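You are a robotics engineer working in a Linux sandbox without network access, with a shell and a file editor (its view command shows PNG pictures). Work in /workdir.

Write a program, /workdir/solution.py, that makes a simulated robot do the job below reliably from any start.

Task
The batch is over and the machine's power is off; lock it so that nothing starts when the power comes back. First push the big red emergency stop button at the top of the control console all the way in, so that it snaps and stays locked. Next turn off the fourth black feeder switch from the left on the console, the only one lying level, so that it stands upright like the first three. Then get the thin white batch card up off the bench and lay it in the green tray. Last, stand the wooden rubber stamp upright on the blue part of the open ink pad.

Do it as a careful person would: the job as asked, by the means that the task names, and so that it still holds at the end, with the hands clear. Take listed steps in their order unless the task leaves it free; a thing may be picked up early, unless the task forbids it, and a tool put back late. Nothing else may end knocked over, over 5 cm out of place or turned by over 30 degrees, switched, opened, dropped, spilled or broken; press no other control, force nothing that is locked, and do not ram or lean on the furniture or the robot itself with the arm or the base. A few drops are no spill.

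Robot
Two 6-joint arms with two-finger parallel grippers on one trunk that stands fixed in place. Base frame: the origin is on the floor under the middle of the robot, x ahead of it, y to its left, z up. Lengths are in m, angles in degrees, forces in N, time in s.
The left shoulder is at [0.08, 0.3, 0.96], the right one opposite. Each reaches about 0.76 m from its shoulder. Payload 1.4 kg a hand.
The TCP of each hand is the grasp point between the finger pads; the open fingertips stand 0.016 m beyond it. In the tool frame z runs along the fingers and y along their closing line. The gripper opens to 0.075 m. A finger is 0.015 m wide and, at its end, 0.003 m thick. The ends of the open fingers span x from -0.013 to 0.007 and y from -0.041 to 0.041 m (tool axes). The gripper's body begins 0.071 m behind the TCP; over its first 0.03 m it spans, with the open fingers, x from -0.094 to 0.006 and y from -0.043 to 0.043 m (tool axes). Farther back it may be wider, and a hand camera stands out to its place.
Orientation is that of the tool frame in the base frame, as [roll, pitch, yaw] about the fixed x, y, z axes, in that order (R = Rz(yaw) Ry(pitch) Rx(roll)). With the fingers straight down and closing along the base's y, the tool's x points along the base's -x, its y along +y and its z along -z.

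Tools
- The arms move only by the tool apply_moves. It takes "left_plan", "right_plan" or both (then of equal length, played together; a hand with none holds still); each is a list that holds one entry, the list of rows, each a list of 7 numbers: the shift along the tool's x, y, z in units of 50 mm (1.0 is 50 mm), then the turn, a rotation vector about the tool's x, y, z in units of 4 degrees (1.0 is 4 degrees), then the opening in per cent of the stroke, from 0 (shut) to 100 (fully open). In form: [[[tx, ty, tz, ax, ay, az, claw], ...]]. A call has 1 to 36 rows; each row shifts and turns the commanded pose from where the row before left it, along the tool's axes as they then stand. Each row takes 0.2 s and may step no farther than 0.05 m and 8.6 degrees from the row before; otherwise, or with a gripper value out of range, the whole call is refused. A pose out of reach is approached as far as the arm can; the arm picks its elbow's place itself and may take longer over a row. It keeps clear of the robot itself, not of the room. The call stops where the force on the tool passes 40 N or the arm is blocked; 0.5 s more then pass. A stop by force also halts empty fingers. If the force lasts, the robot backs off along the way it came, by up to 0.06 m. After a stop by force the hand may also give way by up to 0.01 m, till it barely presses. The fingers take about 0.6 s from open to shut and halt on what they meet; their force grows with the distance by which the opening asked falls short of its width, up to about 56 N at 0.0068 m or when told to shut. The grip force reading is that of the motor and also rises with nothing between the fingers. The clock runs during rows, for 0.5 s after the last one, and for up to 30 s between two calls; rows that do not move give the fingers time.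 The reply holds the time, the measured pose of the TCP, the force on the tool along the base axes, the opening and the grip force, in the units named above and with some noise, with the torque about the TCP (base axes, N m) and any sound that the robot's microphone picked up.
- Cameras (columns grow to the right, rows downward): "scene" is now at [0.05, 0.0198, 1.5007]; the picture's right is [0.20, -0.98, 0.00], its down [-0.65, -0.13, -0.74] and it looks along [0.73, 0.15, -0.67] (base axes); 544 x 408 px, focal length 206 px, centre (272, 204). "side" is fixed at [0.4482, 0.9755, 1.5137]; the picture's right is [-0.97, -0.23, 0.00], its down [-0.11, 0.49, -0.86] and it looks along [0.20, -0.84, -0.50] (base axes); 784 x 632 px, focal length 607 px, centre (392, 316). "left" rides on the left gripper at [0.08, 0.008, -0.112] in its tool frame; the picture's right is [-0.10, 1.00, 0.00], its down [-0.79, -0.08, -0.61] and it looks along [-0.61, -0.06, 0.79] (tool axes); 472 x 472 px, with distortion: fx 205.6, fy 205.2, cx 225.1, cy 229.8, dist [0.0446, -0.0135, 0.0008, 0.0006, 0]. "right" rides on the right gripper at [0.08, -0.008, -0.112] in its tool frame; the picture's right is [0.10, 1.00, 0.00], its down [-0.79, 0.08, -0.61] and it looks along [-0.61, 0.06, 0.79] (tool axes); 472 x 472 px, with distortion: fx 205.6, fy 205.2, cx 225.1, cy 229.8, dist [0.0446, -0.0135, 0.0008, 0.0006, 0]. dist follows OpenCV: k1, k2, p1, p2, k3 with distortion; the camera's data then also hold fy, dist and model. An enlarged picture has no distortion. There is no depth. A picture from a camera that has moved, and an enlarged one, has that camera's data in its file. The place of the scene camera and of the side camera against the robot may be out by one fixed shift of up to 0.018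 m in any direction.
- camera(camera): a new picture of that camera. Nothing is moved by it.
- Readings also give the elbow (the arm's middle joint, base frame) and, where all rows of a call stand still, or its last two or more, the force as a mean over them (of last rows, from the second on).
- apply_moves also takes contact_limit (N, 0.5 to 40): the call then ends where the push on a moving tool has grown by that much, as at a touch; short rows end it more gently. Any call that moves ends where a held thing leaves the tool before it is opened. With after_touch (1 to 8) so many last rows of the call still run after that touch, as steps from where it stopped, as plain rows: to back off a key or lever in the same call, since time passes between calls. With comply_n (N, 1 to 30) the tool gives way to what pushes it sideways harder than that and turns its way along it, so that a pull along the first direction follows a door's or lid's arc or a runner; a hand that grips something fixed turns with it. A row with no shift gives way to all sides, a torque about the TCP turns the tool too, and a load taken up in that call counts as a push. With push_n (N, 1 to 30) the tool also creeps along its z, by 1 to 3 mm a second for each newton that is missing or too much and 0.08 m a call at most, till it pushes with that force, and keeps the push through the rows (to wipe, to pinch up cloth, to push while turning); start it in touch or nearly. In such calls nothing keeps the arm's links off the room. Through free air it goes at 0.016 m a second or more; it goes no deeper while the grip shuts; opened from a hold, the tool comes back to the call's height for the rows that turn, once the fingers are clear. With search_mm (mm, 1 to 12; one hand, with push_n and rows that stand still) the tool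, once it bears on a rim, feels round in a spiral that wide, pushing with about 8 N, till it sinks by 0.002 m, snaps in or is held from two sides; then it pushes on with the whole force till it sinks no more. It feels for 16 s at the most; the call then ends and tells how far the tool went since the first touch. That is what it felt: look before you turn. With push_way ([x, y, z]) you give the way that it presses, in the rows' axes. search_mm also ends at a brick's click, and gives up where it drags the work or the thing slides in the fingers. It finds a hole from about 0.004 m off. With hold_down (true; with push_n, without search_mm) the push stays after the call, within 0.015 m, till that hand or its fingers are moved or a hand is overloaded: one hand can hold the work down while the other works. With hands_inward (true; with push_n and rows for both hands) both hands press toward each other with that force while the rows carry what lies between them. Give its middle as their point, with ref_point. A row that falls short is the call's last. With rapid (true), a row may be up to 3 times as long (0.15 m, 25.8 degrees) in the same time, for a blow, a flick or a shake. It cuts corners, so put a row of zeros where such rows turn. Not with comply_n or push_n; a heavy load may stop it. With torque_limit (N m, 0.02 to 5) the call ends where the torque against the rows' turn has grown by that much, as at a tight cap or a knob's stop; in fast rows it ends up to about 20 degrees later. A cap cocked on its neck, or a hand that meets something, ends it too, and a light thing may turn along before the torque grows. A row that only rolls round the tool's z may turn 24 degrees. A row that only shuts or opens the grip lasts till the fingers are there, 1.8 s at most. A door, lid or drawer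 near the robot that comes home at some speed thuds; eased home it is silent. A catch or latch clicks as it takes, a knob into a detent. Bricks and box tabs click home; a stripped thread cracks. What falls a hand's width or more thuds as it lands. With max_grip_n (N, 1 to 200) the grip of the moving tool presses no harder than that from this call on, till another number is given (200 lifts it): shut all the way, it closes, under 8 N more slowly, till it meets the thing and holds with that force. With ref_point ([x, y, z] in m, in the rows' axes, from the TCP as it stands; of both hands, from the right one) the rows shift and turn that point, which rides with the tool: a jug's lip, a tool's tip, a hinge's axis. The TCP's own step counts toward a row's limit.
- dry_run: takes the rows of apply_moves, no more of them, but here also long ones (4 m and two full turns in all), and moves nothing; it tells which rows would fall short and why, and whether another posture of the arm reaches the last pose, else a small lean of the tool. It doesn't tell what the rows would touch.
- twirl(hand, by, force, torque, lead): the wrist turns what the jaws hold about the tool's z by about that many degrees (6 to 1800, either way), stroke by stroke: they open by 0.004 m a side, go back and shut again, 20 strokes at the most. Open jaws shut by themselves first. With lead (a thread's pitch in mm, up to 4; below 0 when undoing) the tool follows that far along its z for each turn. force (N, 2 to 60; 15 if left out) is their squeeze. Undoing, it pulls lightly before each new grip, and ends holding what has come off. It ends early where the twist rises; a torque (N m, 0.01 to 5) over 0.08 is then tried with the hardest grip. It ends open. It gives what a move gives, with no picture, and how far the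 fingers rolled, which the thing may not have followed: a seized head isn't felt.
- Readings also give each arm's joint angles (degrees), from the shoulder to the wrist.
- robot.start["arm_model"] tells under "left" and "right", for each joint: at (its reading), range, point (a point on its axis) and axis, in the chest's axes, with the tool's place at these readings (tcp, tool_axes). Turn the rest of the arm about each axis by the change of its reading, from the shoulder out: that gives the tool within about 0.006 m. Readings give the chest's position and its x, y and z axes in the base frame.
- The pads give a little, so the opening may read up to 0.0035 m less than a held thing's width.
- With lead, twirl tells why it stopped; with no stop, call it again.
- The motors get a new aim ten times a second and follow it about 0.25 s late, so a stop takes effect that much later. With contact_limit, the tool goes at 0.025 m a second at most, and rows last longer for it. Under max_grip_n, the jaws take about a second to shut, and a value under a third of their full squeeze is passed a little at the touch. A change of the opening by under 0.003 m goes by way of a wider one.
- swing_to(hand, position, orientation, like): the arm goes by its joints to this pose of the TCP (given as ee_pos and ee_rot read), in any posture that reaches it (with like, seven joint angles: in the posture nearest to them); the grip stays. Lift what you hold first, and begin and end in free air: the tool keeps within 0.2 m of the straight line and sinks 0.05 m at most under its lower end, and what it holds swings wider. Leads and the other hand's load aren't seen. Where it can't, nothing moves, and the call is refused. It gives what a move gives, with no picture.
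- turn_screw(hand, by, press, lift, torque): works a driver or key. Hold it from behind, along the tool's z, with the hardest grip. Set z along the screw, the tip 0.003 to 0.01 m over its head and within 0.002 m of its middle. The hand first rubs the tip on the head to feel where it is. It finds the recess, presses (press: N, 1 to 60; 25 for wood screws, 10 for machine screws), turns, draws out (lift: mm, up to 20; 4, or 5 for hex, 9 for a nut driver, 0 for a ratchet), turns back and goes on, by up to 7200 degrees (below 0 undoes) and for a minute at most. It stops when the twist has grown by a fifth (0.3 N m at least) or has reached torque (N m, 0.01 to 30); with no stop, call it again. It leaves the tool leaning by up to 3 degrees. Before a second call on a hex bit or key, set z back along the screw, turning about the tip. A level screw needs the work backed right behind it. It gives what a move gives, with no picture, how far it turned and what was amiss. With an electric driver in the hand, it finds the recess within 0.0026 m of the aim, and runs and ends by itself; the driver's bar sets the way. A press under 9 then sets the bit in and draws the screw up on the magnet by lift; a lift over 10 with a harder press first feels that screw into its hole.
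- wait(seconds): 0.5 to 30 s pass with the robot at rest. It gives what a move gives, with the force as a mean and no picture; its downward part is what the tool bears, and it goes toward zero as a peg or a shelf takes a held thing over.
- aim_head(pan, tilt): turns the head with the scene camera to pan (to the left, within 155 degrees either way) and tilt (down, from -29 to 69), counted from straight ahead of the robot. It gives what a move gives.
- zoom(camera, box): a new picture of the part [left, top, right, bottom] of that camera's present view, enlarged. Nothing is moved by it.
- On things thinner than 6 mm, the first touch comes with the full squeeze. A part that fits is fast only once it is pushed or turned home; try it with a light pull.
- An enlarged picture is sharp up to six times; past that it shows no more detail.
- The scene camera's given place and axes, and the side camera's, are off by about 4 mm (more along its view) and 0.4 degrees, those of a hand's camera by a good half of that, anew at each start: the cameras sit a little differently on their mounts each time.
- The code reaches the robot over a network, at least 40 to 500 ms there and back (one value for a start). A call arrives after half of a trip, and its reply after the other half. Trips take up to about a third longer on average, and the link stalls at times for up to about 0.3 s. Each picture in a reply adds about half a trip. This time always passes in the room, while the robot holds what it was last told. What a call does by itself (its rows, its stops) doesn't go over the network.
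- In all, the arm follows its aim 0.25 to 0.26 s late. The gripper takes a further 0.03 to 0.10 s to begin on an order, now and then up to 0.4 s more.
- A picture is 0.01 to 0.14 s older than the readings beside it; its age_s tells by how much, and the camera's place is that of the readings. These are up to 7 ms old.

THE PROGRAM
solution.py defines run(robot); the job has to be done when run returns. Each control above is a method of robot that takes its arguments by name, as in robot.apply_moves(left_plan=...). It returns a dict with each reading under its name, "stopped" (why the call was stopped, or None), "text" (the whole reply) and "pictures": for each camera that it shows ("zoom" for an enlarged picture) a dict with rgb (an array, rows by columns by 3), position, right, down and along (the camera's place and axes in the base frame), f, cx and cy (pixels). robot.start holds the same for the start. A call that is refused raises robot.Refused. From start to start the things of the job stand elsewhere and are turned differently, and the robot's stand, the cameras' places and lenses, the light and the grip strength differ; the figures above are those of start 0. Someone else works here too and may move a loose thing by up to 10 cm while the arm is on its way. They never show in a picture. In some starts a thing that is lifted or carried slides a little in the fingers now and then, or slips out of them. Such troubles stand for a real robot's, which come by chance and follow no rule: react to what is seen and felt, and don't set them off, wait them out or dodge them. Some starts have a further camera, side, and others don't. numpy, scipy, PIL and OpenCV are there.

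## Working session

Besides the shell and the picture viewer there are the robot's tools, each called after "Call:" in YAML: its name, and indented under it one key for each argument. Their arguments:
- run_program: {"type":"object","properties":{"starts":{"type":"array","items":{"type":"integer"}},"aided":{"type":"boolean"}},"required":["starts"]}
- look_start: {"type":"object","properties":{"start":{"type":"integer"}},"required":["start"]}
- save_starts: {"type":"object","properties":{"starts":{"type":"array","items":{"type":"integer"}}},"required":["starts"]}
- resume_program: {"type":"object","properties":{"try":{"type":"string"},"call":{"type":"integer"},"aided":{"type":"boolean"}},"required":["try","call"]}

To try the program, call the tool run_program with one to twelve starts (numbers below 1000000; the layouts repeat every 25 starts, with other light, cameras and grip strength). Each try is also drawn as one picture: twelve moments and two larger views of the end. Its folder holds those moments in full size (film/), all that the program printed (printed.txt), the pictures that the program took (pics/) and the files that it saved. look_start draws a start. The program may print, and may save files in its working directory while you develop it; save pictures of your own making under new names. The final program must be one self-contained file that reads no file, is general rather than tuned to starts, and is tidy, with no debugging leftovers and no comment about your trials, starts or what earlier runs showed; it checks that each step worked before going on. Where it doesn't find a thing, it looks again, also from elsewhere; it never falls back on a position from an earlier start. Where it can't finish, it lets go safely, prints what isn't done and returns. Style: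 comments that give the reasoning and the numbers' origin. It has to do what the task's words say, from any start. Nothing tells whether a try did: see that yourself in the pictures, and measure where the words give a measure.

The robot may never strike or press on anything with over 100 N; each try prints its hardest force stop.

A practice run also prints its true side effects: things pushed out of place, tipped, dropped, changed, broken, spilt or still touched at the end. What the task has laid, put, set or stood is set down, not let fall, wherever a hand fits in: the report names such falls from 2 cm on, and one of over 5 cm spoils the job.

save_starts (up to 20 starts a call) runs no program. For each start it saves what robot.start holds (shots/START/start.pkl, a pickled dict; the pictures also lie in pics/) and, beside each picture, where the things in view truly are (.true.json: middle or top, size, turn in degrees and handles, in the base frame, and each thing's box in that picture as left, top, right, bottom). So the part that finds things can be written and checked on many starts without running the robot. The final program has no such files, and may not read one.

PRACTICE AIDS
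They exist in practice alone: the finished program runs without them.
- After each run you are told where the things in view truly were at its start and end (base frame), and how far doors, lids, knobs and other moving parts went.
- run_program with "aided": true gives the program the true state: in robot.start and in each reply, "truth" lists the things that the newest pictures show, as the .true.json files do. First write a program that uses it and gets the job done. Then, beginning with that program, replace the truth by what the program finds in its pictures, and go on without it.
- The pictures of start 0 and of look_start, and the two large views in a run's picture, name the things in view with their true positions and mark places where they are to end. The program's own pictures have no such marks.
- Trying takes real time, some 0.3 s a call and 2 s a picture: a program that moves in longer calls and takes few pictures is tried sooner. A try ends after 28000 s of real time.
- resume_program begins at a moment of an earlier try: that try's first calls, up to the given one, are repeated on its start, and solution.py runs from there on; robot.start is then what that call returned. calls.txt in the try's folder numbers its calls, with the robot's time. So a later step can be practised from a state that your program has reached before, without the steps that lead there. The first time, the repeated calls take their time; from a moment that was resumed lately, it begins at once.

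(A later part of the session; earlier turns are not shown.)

```bash
cd /workdir && ls && wc src/*.py && cat dev/build.sh && cat src/g_card.py
```

```text
__pycache__
dev
pics
runs
shots
solution.py
src
start0
tab.py
  144   583  4561 src/a_geometry.py
  199  1267 10004 src/b_vision.py
  205  1266  9939 src/c_things.py
  311  1914 15915 src/d_arm.py
  496  2831 24065 src/e_room.py
  103   547  4757 src/f_console.py
  354  2239 17680 src/g_card.py
  146   908  7145 src/h_stamp.py
   42   192  1650 src/z_run.py
 2000 11747 95716 total
#!/bin/bash
# build.sh [final | extra files...]
cd /workdir
if [ "$1" = final ]; then cat src/*.py > solution.py; else cat src/*.py dev/debug.py "$@" > solution.py; fi
python3 -m py_compile solution.py
# ---------------------------------------------------------------------------- the card
# It is too thin to be picked off the bench, and it must not be squeezed edge to edge. So a
# fingertip slides it over the bench's edge, and the hand pinches the overhang face to face.

CARD_INSET = 0.014  # its middle stays this far from the edge, so that it cannot tip off
TIP_BEHIND = 0.02  # pressing this far behind the card's middle, the tip stays on the bench
PINCH_OPENING, RELEASE_OPENING = 0.024, 0.012
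CARD_CORNERS = slab(CARD, [0.0])
CARD_POINTS = box(np.linspace(-1, 1, 9), np.linspace(-1, 1, 6), [0]) * [*CARD, 0]
TRAY_INSIDE = TRAY - 0.003


def tray_walls(tray):
    walls = [((-0.0865, 0.0865), (y - 0.0045, y + 0.0045)) for y in (-0.0585, 0.0585)]
    walls += [((x - 0.0015, x + 0.0015), (-0.057, 0.057)) for x in (-0.085, 0.085)]
    return [(tray, (*wall, (0, TRAY_HEIGHT))) for wall in walls]


def card_balls(held):
    """Spheres over the card as it lies in the hand."""
    points = held(box(np.linspace(-0.054, 0.054, 5), (-0.028, 0, 0.028), [0]))
    return np.column_stack([points, np.full(len(points), 0.012)])


def card_radius(angle):
    """From the card's middle to its rim, at an angle to its long side."""
    angle = np.radians(angle)
    return 1 / np.maximum(np.abs(np.cos(angle)) / CARD[0], np.abs(np.sin(angle)) / CARD[1])


def pinch_pose(card, angle, pitch, roll, bite=0.022):
    """The fingers above and below the card, pointing at its middle and a bite in from its rim."""
    ahead = card.R @ rz(angle)
    tips = card.p - ahead[..., 0] * np.expand_dims(card_radius(angle) - bite, -1)
    return fingertips_at(tips, ahead @ ry(90 + pitch) @ rz(roll))


def lay_way(room, arm, held):
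    """The flattest way to put the card in the tray, far end down: rating, pose above, pose."""
    tray, hand = room.things["tray"], held.inverse()
    turn, skew, tilt, along, across = combinations(
        (0, 180, 6, -6, 174, 186), range(-45, 46, 15), range(15, 71, 5), (-1, 0, 1), (-1, 0, 1))
    # Lying flat it keeps 9 mm from the walls; it is tilted up about its far corner or side.
    corners = Pose(R=rz(turn))(CARD_CORNERS)
    shift = np.column_stack([along, across, 0 * turn]) * np.append(
        TRAY_INSIDE - 0.009 - corners.max(1)[:, :2], np.zeros((len(turn), 1)), 1)
    downhill = rz(turn + heading(hand.R[:, 2]) + skew)
    foot = corners[np.arange(len(turn)), apply(corners, downhill[..., 0]).argmax(1)]
    tilting = downhill @ ry(tilt) @ np.swapaxes(downhill, 1, 2)
    cards = Pose(shift + TRAY_FLOOR * UP + foot - apply(tilting, foot), tilting @ rz(turn))
    inside = (np.abs(cards(CARD_CORNERS)[..., :2]) < TRAY_INSIDE - 0.008).all((1, 2))
    possible = inside & (arm.leeway(arm.solve(tray * cards * hand)) > 3)
    cards, shift = cards[possible], shift[possible]
    balls = hand_balls(RELEASE_OPENING, arm.side)
    gaps = (distances((cards * hand)(balls[:, :3]), tray_walls(Pose())) - balls[:, 3]).min(1)
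    merit = (100 * np.minimum(gaps, 0.008) - 80 * cards.p[:, 2]
             - 10 * np.linalg.norm(shift, axis=1) - 100 * (gaps < 0.001))
    best = np.argsort(-merit)[:60]
    best = best[merit[best] > -50]
    if not len(best):
        return -np.inf, None, None
    # It comes in on a slant, so that it is in the middle of the tray as it passes the rim.
    poses = tray * cards[best] * hand
    above = tray * cards[best].shifted(0.055 * UP - 1.8 * shift[best]) * hand
    ratings = merit[best] + room.rate(arm, [poses, above], skip=["tray"], width=RELEASE_OPENING,
                                      load=NO_LOAD, touching=True)
    return ratings.max(), above[ratings.argmax()], poses[ratings.argmax()]


class Pinches:
    """The ways to pinch a card at the edge, every 10 degrees, and to turn it there by so much."""

    def __init__(self, room, card, turn=0):
        self.card, self.turn = card, turn
        square = 10 * round((room.console.yaw - card.yaw) / 10)
        self.angle, self.pitch, self.roll = combinations(
            square + np.arange(-40, 41, 10), (0, 6, 12, 18), (90, -90))
        slant = wrap(card.yaw + self.angle - room.console.yaw)
        slant = np.radians(np.minimum(np.maximum(np.abs(slant), np.abs(slant + turn)), 80))
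        # The fingertips, 15 mm wide, stop 4 mm short of the bench.
        inset = room.inset(card.p)
        free = card_radius(self.angle) - (inset + 0.004) / np.cos(slant) - 0.007 * np.tan(slant)
        self.bite = np.minimum(free, 0.022)
        stations = []
        for part in {0, turn / 2, turn}:
            pose = pinch_pose(card * Pose(R=rz(part)), self.angle, self.pitch, self.roll, self.bite)
            back = pose * Pose([0, 0, -0.035])
            stations += [pose, back, back.shifted(0.06 * UP), pose.shifted(0.06 * UP)]
        merit = np.where(self.bite > 0.011, 60 * self.bite - self.pitch / 30, -np.inf)
        self.rating = {arm: merit + room.rate(arm, stations, width=PINCH_OPENING, touching=True)
                       for arm in room.arms}


def fingertip_way(room, start, end, **options):
    """The arm and the axes with which a shut hand draws its tip from one point to another."""
    yaw, pitch, roll = combinations(range(-90, 91, 15), range(120, 181, 10), (0, 60, -60))
    axes = room.console.R @ rz(yaw) @ ry(pitch) @ rz(roll)
    points = [start + 0.07 * UP, *(np.linspace(start, end, 7) - 0.005 * UP), end + 0.04 * UP]
    stations = [fingertips_at(point, axes) for point in points]
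    merit = -(180 - pitch) / 60 - np.abs(yaw) / 300 - np.abs(roll) / 200
    arm, i = room.choose("the card", lambda arm: merit + room.rate(
        arm, stations, width=0, touching=True, **options))
    return arm, axes[i]


def draw(arm, axes, start, end, go_on=lambda: True):
    """Press the fingertips down at one point, draw them to another, and lift them."""
    # The arm is a spring: aiming 12 mm too low presses with about 7 N, and the hand then
    # trails by some 18 mm. Drawn faster than 15 mm a second, it slips on the card.
    aim, goal = (fingertips_at(point - 0.012 * UP, axes) for point in (start, end))
    way = (end - start) / np.linalg.norm(end - start)
    arm.line(aim.shifted(0.027 * UP))
    arm.line(aim, step=0.005, free=False)
    for _ in range(3 if go_on() else 0):
        rest = (goal.p - arm.pose.p) * [1, 1, 0]
        if rest @ way < 0.002 or (aim.p + rest - goal.p) @ way > 0.04:
            break
        arm.line(aim.shifted(rest), step=0.003, start=aim, free=False)
        aim = aim.shifted(rest)
    arm.line(arm.pose.shifted(0.03 * UP), step=0.008, start=aim)


def slide_card(room, arm, axes, place):
    """Press a fingertip on the card and draw it to a place. It does not turn on the way."""
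    inward = room.console.R[:, 0]
    behind = TIP_BEHIND * inward
    room.take(arm, fingertips_at(room.things["card"].p + behind + 0.07 * UP, axes), 0.0)
    card = room.confirm(arm, "card")
    arm.line(fingertips_at(card.p + behind + 0.025 * UP, axes))
    card = room.confirm(arm, "card")

    def unmoved():
        """Had it been shifted under the finger, the same draw could take it off the bench."""
        fit = room.glimpse(arm, "card")
        return fit is None or np.hypot(*(fit.pose.p + behind - arm.pose(FINGERTIP))[:2]) < 0.012

    # A draw ends up to 5 % of its length off its aim, so the first one stops short of the edge.
    goal = place + 0.05 * np.linalg.norm(place - card.p) * inward
    for _ in range(4):
        draw(arm, axes, card.p + behind, goal + behind, unmoved)
        room.things["card"] = Pose([*(arm.pose(FINGERTIP) - behind)[:2], room.bench], card.R)
        card, _ = room.sight(arm, "card", shifted=True)
        if card is None or np.linalg.norm(card.p - goal) > 0.03:
            raise Trouble("the card has not followed the fingertip")
        if not CARD_INSET + 0.003 < room.inset(card.p) < CARD_INSET + 0.03:
            return
        goal = card.p + (CARD_INSET - room.inset(card.p)) * inward


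def pinch_card(room, arm, pinches, i):
    """Take the card and raise its near end; gives its pose in the hand."""
    angle, pitch, roll, bite = (values[i] for values in
                                (pinches.angle, pinches.pitch, pinches.roll, pinches.bite))
    behind = Pose([0, 0, -0.035])
    pose = pinch_pose(pinches.card, angle, pitch, roll, bite)
    room.take(arm, (pose * behind).shifted(0.06 * UP), PINCH_OPENING)
    card = room.confirm(arm, "card")
    card = card * Pose(R=rz(180 * round(wrap(card.yaw - pinches.card.yaw) / 180)))
    pose = pinch_pose(card, angle, pitch, roll, bite)
    arm.line(pose * behind)
    arm.settle(pose * behind)
    arm.move(pose, step=0.004, start=pose * behind)
    arm.expect(pose)
    # Tilt it about its far end to match the fingers, so that they do not bend it.
    held = pinch_pose(card, angle, 0, roll, bite).inverse() * card
    far = (CARD_CORNERS @ rz(angle)[:, 0]).max()
    hinge = card * Pose(R=rz(angle)) * Pose([far, 0, 0])
    raised = hinge * Pose(R=ry(pitch)) * hinge.inverse() * card * held.inverse()
    if pitch:
        arm.line(raised, step=0.004, start=pose)
    arm.grip(0, max_grip_n=40)
    arm.holds, arm.load = "card", card_balls(held)
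    arm.way_back = [raised, pose, pose * behind, (pose * behind).shifted(0.04 * UP)], PINCH_OPENING
    return held


def turn_card(room, arm, pinches, i):
    """Turn the card about its middle and leave it at the edge, to be taken another way."""
    pinch_card(room, arm, pinches, i)
    middle = room.things["card"].p
    poses, opening = arm.way_back
    spin = Pose(middle, rz(np.linspace(0, pinches.turn, 20))) * Pose(-middle)
    arm.follow(arm.solve((spin * poses[0]).shifted(0.01 * UP)))
    room.set_down(arm, [spin[-1] * pose for pose in poses], opening)


def lay_card(room, arm, pinches, i):
    held = pinch_card(room, arm, pinches, i)
    arm.tried.append(arm.joints)
    arm.move(arm.pose.shifted(0.02 * UP), step=0.005)
    for _ in range(3):
        tray = room.things["tray"]
        rating, above, pose = lay_way(room, arm, held)
        if rating == -np.inf:
            raise Trouble("the card cannot be laid in the tray as it is held")
        room.carry(arm, above)
        if room.find_again(arm, "tray"):
            break
    else:
        raise Trouble("the tray does not stay in its place")
    above, pose = (room.things["tray"] * tray.inverse() * each for each in (above, pose))
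    # If the card has slid in the fingers it may come down on the rim; then try beside that.
    for back, aside in ((0, 0), (0.015, 0), (0.008, 0.014), (0.008, -0.014), (-0.012, 0), (0.01, 0)):
        offset = rz(heading(pose.R[:, 2])) @ [-back, aside, 0]
        arm.move(above.shifted(offset), step=0.008)
        arm.move(pose.shifted(offset), step=0.004, free=False)
        if arm.pose.p[2] < pose.p[2] + 0.014:
            break
    pose = pose.shifted(offset)
    slid_out = pose * Pose([0, 0, -0.035])
    arm.release([pose, slid_out, slid_out.shifted(0.04 * UP)], RELEASE_OPENING)


class CardPlans:
    """What can be done with the card. A plan is a rating, a function and its arguments.

    A rating of 2.5 or more leaves room at every stage; each step on the way there costs some.
    """

    NONE = (-np.inf,)

    def __init__(self, room):
        self.room, self.card = room, room.things["card"]
        self.lay_rating = functools.cache(lambda arm, angle, roll: lay_way(
            room, arm, pinch_pose(Pose(), angle, 0, roll).inverse())[0])
        self.once_turned = functools.cache(lambda turn: self.sliding(
            lambda card: self.laying(card * Pose(R=rz(turn))))[0])
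        # The cheapest ways over a 2 cm grid of the places where a fingertip can have the card.
        x, y = combinations(BENCH_FRONT + CARD_INSET + np.arange(0, 0.4, 0.02),
                            np.arange(-0.6, BENCH_LEFT - 0.05, 0.02))
        grid = room.console(np.column_stack([x, y, 0 * x + BENCH_Z]))
        self.places = np.vstack([self.card.p, grid])
        self.gaps = self.gap(Pose(self.places, self.card.R))
        leeway = np.max([arm.leeway(arm.solve(fingertips_at(
            self.places, rz(heading(self.places - arm.base)) @ ry(pitch))))
            for arm in room.arms for pitch in (170, 145, 125)], 0)
        free = (self.gaps > min(0.004, self.gaps[0] - 0.001)) & (leeway > 3)
        lengths = np.linalg.norm(self.places[:, None] - self.places, axis=-1)
        rates = np.where(free, 3.5 + 1000 * np.maximum(0.02 - self.gaps, 0), np.inf)
        costs = np.where(lengths < 0.05, (lengths + 1e-6) * rates, np.inf)
        self.costs, self.previous = dijkstra(costs, indices=0, return_predecessors=True)
        self.at_edge = 1 + np.flatnonzero((x == x[0]) & np.isfinite(self.costs[1:]))

    @staticmethod
    def best(plans):
        return max(plans, key=lambda plan: plan[0], default=CardPlans.NONE)

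    def gap(self, cards):
        """How far the card would lie from the other things and the machines."""
        standing = [(self.room.console, ranges) for ranges in FIXTURES[2:]]
        return distances(cards(CARD_POINTS) + 0.005 * UP,
                         standing + self.room.loose_boxes()).min(-1)

    def laying(self, card):
        pinches = Pinches(self.room, card)
        return self.best(
            (rating + self.lay_rating(arm, pinches.angle[i] % 180, pinches.roll[i]),
             lay_card, arm, pinches, i)
            for arm, ratings in pinches.rating.items()
            for i, rating in enumerate(ratings) if rating > 0)

    def turning(self, card):
        plans = []
        for turn in (20, -20, 35, -35, 50, -50, 65, -65):
            sweep = card * Pose(R=rz(np.linspace(0, turn, 8)))
            pinches = Pinches(self.room, card, turn)
            for arm, ratings in pinches.rating.items():
                if ratings.max() > 0 and self.gap(sweep).min() > 0.004:
                    outcome = max(self.laying(sweep[-1])[0], self.once_turned(turn) - 0.5)
                    rating = outcome + min(ratings.max(), 2) - 2.5 - abs(turn) / 200
                    plans.append((rating, turn_card, arm, pinches, ratings.argmax()))
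        return self.best(plans)

    def sliding(self, then):
        return self.best((then(Pose(self.places[i], self.card.R))[0] - 0.3 - self.costs[i],
                          self.slide_toward, i) for i in self.at_edge)

    def slide_toward(self, room, i):
        """Draw the card as far along the way to a place as one straight stroke takes it."""
        way, behind = [i], TIP_BEHIND * room.console.R[:, 0]
        while way[-1]:
            way.append(self.previous[way[-1]])
        least = min(0.012, self.gaps[way].min() - 0.003)
        for place in self.places[way[:-1]]:
            stroke = Pose(np.linspace(self.card.p, place, 20), self.card.R)
            if np.linalg.norm(place - self.card.p) < 0.25 and self.gap(stroke).min() > least:
                try:
                    arm, axes = fingertip_way(room, self.card.p + behind, place + behind)
                except Trouble:
                    continue
                return slide_card(room, arm, axes, place)
        raise Trouble("no fingertip can draw the card from where it lies")

    def choice(self):
        plan = self.laying(self.card)
        if plan[0] < 2.5:
            plan = self.best([plan, self.sliding(self.laying)])
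        if plan[0] < 0.5:
            plan = self.best([plan, self.turning(self.card), self.sliding(self.turning)])
        return plan


def tray_view(room):
    """An enlarged picture of what shows in the tray's opening, and where in it there is paper."""
    opening = room.things["tray"](slab(TRAY_INSIDE - 0.002, [TRAY_HEIGHT]))
    view = room.head_view(room.frame(room.clear_view(), padded(opening, 0.04)))
    paper = view.share("paper") > 0.6
    view.hidden |= ~view.covered(opening)
    paper &= ~view.hidden
    # The card fills half of the opening, less what the near wall hides.
    return view, paper if paper.sum() > 0.15 * (~view.hidden).sum() else None


def card_is_laid(room):
    room.survey()
    room.require("tray")
    tray = room.things["tray"]
    view, paper = tray_view(room)
    if paper is None:
        return False
    stances = [tray * Pose(TRAY_FLOOR * UP, rz(turn)) for turn in range(0, 180, 6)]
    _, guess = search(view, "laid card", stances, 0.05, room.on_bench)
    fit = Fit(view, PARTS["laid card"], guess, guess, spread((0.02, 0.02, 0.001), (0.3, 0.3, 20)))
    corners = tray.local(fit.pose(CARD_CORNERS))[:, :2]
    return fit.agree > 0.7 and (np.abs(corners) < TRAY_INSIDE + 0.004).all()


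def flatten_card(room, view, paper):
    """Draw a card that leans in the tray off the wall; it lies off the middle toward that."""
    tray = room.things["tray"]
    ray = view.ray(np.argwhere(paper).mean(0)[::-1])
    seen = view.pose.p + ray * (tray.p[2] + TRAY_HEIGHT / 2 - view.pose.p[2]) / ray[2]
    toward = (seen - tray.p) * [1, 1, 0]
    toward /= np.linalg.norm(toward)
    start, end = (tray.p + 0.009 * UP + along * toward for along in (0.01, -0.016))
    arm, axes = fingertip_way(room, start, end, skip=["tray"], also=tray_walls(tray))
    room.take(arm, fingertips_at(start + 0.07 * UP, axes), 0.0)
    shift = room.confirm(arm, "tray").p - tray.p
    draw(arm, axes, start + shift, end + shift)
    arm.line(arm.pose.shifted(0.04 * UP))


def move_card(room):
    """Do what brings the card nearer to the tray from where it now lies."""
    view, paper = tray_view(room)
    if paper is not None:
        return flatten_card(room, view, paper)
    room.require("card")
    rating, *action = CardPlans(room).choice()
    if rating == -np.inf:
        raise Trouble("there is no way to get the card to the tray")
    return action[0](room, *action[1:])
```

```bash
cd /workdir && cat src/z_run.py src/f_console.py src/h_stamp.py
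```

```text
# ---------------------------------------------------------------------------- the job

# Name, test, action and the most actions; the card takes up to three even without mishap.
STEPS = [("push the emergency stop in", stop_is_in, push_stop, 4),
         ("turn the feeder switch off", switch_is_off, turn_switch, 4),
         ("lay the card in the tray", card_is_laid, move_card, 14),
         ("stand the stamp on the ink pad", stamp_is_on_pad, move_stamp, 8)]


def work_at(room, is_done, act, most):
    """Act until the pictures show the step done; says whether they do."""
    for tries in range(most + 1):
        try:
            if is_done(room):
                return True
            if tries < most:
                act(room)
        except (Trouble, room.robot.Refused) as trouble:
            print("Looking again:", trouble)
            for arm in room.arms:
                arm.tried.append(arm.joints)
                room.let_go(arm)
    return False


def run(robot):
    room, done = Room(robot), {name: False for name, *_ in STEPS}
    try:
        room.fold_arms()
        room.find_console()
        room.survey()
        for arm in room.arms:
            room.calibrate(arm)
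        # The second round makes sure that no later step has undone an earlier one.
        for name, *step in STEPS * 2:
            done[name] = work_at(room, *step)
            if not done[name]:
                break
    except (Trouble, robot.Refused) as trouble:
        print("Cannot go on:", trouble)
    undone = [name for name in done if not done[name]]
    print("Not done: " + "; ".join(undone) if undone else "All four steps are done.")
# ---------------------------------------------------------------------------- the console's steps

def fingertips_at(point, axes):
    return Pose(point, axes) * Pose(-FINGERTIP)


def cap_travel(view, console):
    """How far the stop is in: where its outline lies best on the edges of the red."""
    travels, scores = np.arange(-0.002, 0.0121, 0.0005), []
    for travel in travels:
        _, local, normals = outline(view, console, [cap_part(travel)])
        if len(local) < 8:
            raise Trouble("the emergency stop is hidden")
        off = find_edges(view, "red", view.project(console(local)), normals, 8)
        scores.append(np.nan_to_num(np.exp(-0.5 * (off / 1.5) ** 2)).mean())
    return travels[np.argmax(scores)]


def pointer_turn(view, console):
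    """The fourth switch's turn: where its white pointer stands out most from the black bar."""
    turn, y, z = combinations(np.arange(-12, 103, 3), *[np.linspace(-0.001, 0.001, 3)] * 2)
    bars = console * Pose(np.column_stack([0 * y, y, z]) + [0, *FEEDERS[3]], rx(turn))
    lines = box([-0.0242], (0, -0.0027, 0.0027), np.linspace(0.005, 0.012, 6))
    light = sample(view.balanced().mean(2), view.project(bars(lines))).reshape(-1, 3, 6)
    return turn[np.argmax((light[:, 0] - light[:, 1:].max(1)).mean(1))]


def read_console(room):
    """Measure both controls against the rest of the panel."""
    wide = room.clear_view()
    view = room.head_view(room.frame(wide, room.console(PANEL)))
    console = Fit(view, console_parts(room.pressed, room.switch_turn)[3:], room.console,
                  room.console, spread(0.005, 0.5)).pose
    view = room.head_view(room.frame(wide, console([[-0.04, -0.03, 0.03], [-0.03, 0.12, -0.18]])))
    room.pressed, room.switch_turn = cap_travel(view, console), pointer_turn(view, console)


def stop_is_in(room):
    read_console(room)
    return room.pressed > 0.6 * CAP_TRAVEL


def switch_is_off(room):
    read_console(room)
    return abs(room.switch_turn) < 12


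def face_console(room, arm, goal, gaps, opening):
    """Close in on a pose at the panel in stages, calibrating the arm at each."""
    inward = room.console.R[:, 0]
    room.take(arm, goal.shifted(-gaps[0] * inward), opening)
    for gap in gaps:
        arm.line(goal.shifted(-gap * inward))
        if not room.sight_console(arm):
            raise Trouble(f"the {arm.name} hand's camera does not make out the console")
    arm.settle(goal.shifted(-gaps[-1] * inward))


def push_stop(room):
    console = room.console
    inward = console.R[:, 0]
    # The stop is at the end of the arms' reach, which is longest with the hand tilted up.
    yaw, pitch, roll = combinations(range(-32, 33, 8), (0, -10, -20), range(-90, 91, 45))
    goals = fingertips_at(console([CAP_FACE, 0, 0]), console.R @ rz(yaw) @ ry(90 + pitch) @ rz(roll))
    stations = [goals.shifted(depth * inward) for depth in (-0.09, -0.025, 0.015)]
    # Rolled half way to the left, the camera takes in the most of the panel.
    merit = -np.hypot(yaw, pitch) / 80 - np.abs(roll + 45) / 400
    arm, i = room.choose("the emergency stop",
                         lambda arm: merit + room.rate(arm, stations, width=0, touching=True))
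    face_console(room, arm, goals[i], (0.09, 0.025), 0.0)
    arm.line(goals[i], step=0.004, free=False)
    # It snaps in at about 20 N; going up in stages, the push ends soon after the click.
    for force in (6, 10, 14, 18, 23, 28, 34):
        ahead = min(force / 18, 1) * CAP_TRAVEL * inward
        if arm.press(force * inward, ahead) or "click" in arm.reply["text"]:
            break
    arm.line(goals[i].shifted(-0.07 * inward))


def turn_switch(room):
    console, start = room.console, room.switch_turn
    inward = console.R[:, 0]

    def hold(turn, lean):
        """The fingers on both sides of the bar, 11 mm from the panel."""
        return fingertips_at(console([-0.011, *FEEDERS[3]]), console.R @ rx(turn) @ ry(90 + lean))

    leans = np.array([0, 8, 16, 24, -8])
    stations = [hold(turn, leans) for turn in np.linspace(start, -3, 5)]
    stations += [stations[0].shifted(-0.07 * inward), stations[-1].shifted(-0.05 * inward)]
    arm, i = room.choose("the feeder switch", lambda arm: room.rate(
        arm, stations, width=0.032, touching=True) - np.abs(leans) / 40)
    face_console(room, arm, hold(start, leans[i]), (0.07, 0.035), 0.032)
    arm.line(hold(start, leans[i]), step=0.005)
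    arm.settle(hold(start, leans[i]))
    arm.grip(0, max_grip_n=30)
    # The hand trails by a few degrees, so this ends at the switch's stop without forcing it.
    arm.follow([arm.solve(hold(turn, leans[i])) for turn in np.linspace(start, -3, 27)[1:]],
               free=False)
    arm.grip(0.032)
    arm.line(arm.pose.shifted(-0.05 * inward))


# ---------------------------------------------------------------------------- the stamp
# It is held by its round knob, which can be gripped from any side and under which it hangs
# upright. The block must lie along the pad, or it would stand on the pad's raised rim.

STAMP_OPENING = 0.062
STAMP_FINGERS = dict(width=STAMP_OPENING, load=NO_LOAD, skip=["stamp"])
STAMP_BALLS = np.array([(x, y, 0.011, 0.012) for x in (-0.022, 0, 0.022) for y in (-0.007, 0.007)]
                       + [(0, 0, 0.035, 0.012), (0, 0, KNOB_HEIGHT, KNOB_RADIUS)])


def stamp_move(room, targets, merits):
    """The best way to take the stamp to one of the targets: arm, grip and target; or None."""
    stamp = room.things["stamp"]
    yaw, pitch, roll = combinations(range(0, 360, 10), (180, 170, 160, 150, 140, 130, 122, 115, 108),
                                    [0] if is_upright(stamp) else range(-90, 91, 15))
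    # Over a toppled stamp the fingertips must stop short of the bench.
    depth = Pose([0.003, 0, 0.002 if is_upright(stamp) else -0.006])
    grips = Pose(stamp([0, 0, KNOB_HEIGHT]), rz(yaw) @ ry(pitch) @ rz(roll)) * depth
    across = np.abs(grips.R[..., 1] @ stamp.R[:, 2]) < 0.2  # both fingers on the knob's waistline
    best, move = -np.inf, None
    for arm in room.arms:
        usable = np.flatnonzero(across & (arm.leeway(arm.solve(grips)) > 3))
        usable = usable[np.isfinite(room.rate(arm, [grips[usable]], **STAMP_FINGERS))]
        i, j = combinations(usable, range(len(merits)))
        picks, places = grips[i], targets[j] * stamp.inverse() * grips[i]
        # The steeper the hand, the farther its camera and wrist keep from the bench.
        merit = merits[j] - np.maximum(picks.R[:, 2, 2], places.R[:, 2, 2]) - 1
        leeway = np.minimum(arm.leeway(arm.solve(picks)), arm.leeway(arm.solve(places)))
        k = np.argsort(-merit - np.minimum(leeway / 15, 1))
        k = k[leeway[k] > 3][:300]
        if len(k):
            stations = [pose[k].shifted(up * UP) for pose in (picks, places) for up in (0, 0.06)]
            ratings = merit[k] + room.rate(arm, stations, **STAMP_FINGERS)
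            if ratings.max() > best:
                k = k[ratings.argmax()]
                best, move = ratings.max(), (arm, picks[k], targets[j[k]])
    return move


def on_pad(room):
    """The stamp's poses on the blue part, with their merits; 16 degrees still leave 7 mm."""
    flip, turn = combinations((0, 180), (0, 8, -8, 16, -16))
    return room.things["pad"] * Pose(PAD_TOP * UP, rz(flip + turn)), -np.abs(turn) / 20


def on_the_way(room, rest):
    """Free poses for the stamp on the bench, with merits for being better placed there."""
    x, y, turn = combinations((-0.4, -0.33, -0.26), np.arange(-0.5, 0.31, 0.07), range(0, 360, 20))
    poses = room.console * Pose(np.column_stack([x, y, 0 * x + BENCH_Z]), rz(turn)) * rest
    poses = poses[distances(poses([0, 0, 0.03]), room.loose_boxes(["stamp"])) > 0.06]
    pad = room.things["pad"]
    merits = -4 * np.linalg.norm(poses.p - pad.p, axis=1)
    if rest is TOPPLED:  # it can only be set upright when its knob points toward the robot
        return poses, merits - 2 * poses.R[:, 0, 2]
    return poses, merits - np.abs(wrap(poses.yaw - pad.yaw, 180)) / 120


def stamp_in_hand(arm, held):
    """Measure how the stamp lies in the fingers, where it may have slid or swung; or None."""
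    around = Room.frame(arm.view(), padded(arm.pose(arm.load[:, :3]), 0.03))
    view, knob = arm.view(around, hide_load=False), Pose(KNOB_HEIGHT * UP)
    fits = []
    for swing in (0, 12, -12, 25, -25):
        about = Pose((held * knob).p)
        guess = arm.pose * about * Pose(R=ry(swing)) * about.inverse() * held * knob
        parts = [(colour, points - knob.p, layer) for colour, points, layer in PARTS["stamp"]]
        fits.append(Fit(view, parts, guess, guess, spread(0.005, 8), (14, 10, 7, 4, 3, 3)))
        if fits[-1].agree > 0.8:
            break
    fit = max(fits, key=lambda fit: fit.agree)
    return arm.pose.inverse() * fit.pose * knob.inverse() if fit.agree > 0.6 else None


def pick_stamp(room, arm, grip):
    """Take the stamp by its knob and lift it a little; gives its pose in the hand.

    Gives None if the hand's camera shows it elsewhere than planned.
    """
    knob = room.things["stamp"]([0, 0, KNOB_HEIGHT])
    room.take(arm, grip.shifted(0.06 * UP), STAMP_OPENING)
    for height in (0.025, 0):
        stamp, shifted = room.sight(arm, "stamp")
        if stamp is None:
            raise Trouble(f"the {arm.name} hand does not find the stamp")
        if shifted:
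            return None
        goal = grip.shifted(stamp([0, 0, KNOB_HEIGHT]) - knob + height * UP)
        arm.line(goal, step=0.006)
    arm.settle(goal)
    grip = arm.pose
    arm.grip(0, max_grip_n=50)
    if not 0.02 < arm.width < 0.036:  # the knob is 31 mm across
        arm.release([grip, grip.shifted(0.05 * UP)], STAMP_OPENING)
        raise Trouble("the fingers did not close on the stamp's knob")
    held = grip.inverse() * stamp
    arm.holds, arm.load = "stamp", np.column_stack([held(STAMP_BALLS[:, :3]), STAMP_BALLS[:, 3]])
    arm.way_back = [grip, grip.shifted(0.05 * UP)], STAMP_OPENING
    arm.tried.append(arm.joints)
    arm.move(grip.shifted(0.02 * UP), step=0.005)
    return held


def bring_over_pad(room, arm, held):
    """Carry the stamp over the pad and measure that from there; gives the stamp's target."""
    for _ in range(3):
        targets, merits = on_pad(room)
        places = targets * held.inverse()
        _, i = room.choose("the pad with the stamp", lambda arm: merits + room.rate(
            arm, [places, places.shifted(0.05 * UP)], **STAMP_FINGERS), [arm])
        room.carry(arm, places[i].shifted(0.03 * UP))
        if room.find_again(arm, "pad"):
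            return on_pad(room)[0][i]
    raise Trouble("the pad does not stay in its place")


def stand_stamp(room, arm, held, target):
    # Aimed 3 mm too low, it is sure to stand before the fingers open.
    place = (target * (stamp_in_hand(arm, held) or held).inverse()).shifted(-0.003 * UP)
    room.set_down(arm, [place, place.shifted(0.05 * UP)], STAMP_OPENING)
    room.things["stamp"] = target


def stamp_is_on_pad(room):
    room.survey()
    room.require("pad", "stamp")
    stamp = room.things["pad"].inverse() * room.things["stamp"]
    foot = stamp(slab(BLOCK, [0]))
    return is_upright(stamp) and (np.abs(foot[:, :2]) < PAD - 0.002).all()


def move_stamp(room):
    """Stand the stamp on the pad or, if no one grip does that, put it in a better place."""
    for _ in range(3):
        direct = stamp_move(room, *on_pad(room))
        move = (direct or stamp_move(room, *on_the_way(room, STANDING))
                or stamp_move(room, *on_the_way(room, TOPPLED)))
        if move is None:
            raise Trouble("no hand can take the stamp")
        arm, grip, target = move
        held = pick_stamp(room, arm, grip)
        if held:
            target = bring_over_pad(room, arm, held) if direct else target
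            return stand_stamp(room, arm, held, target)
    raise Trouble("the stamp does not stay in its place")
```

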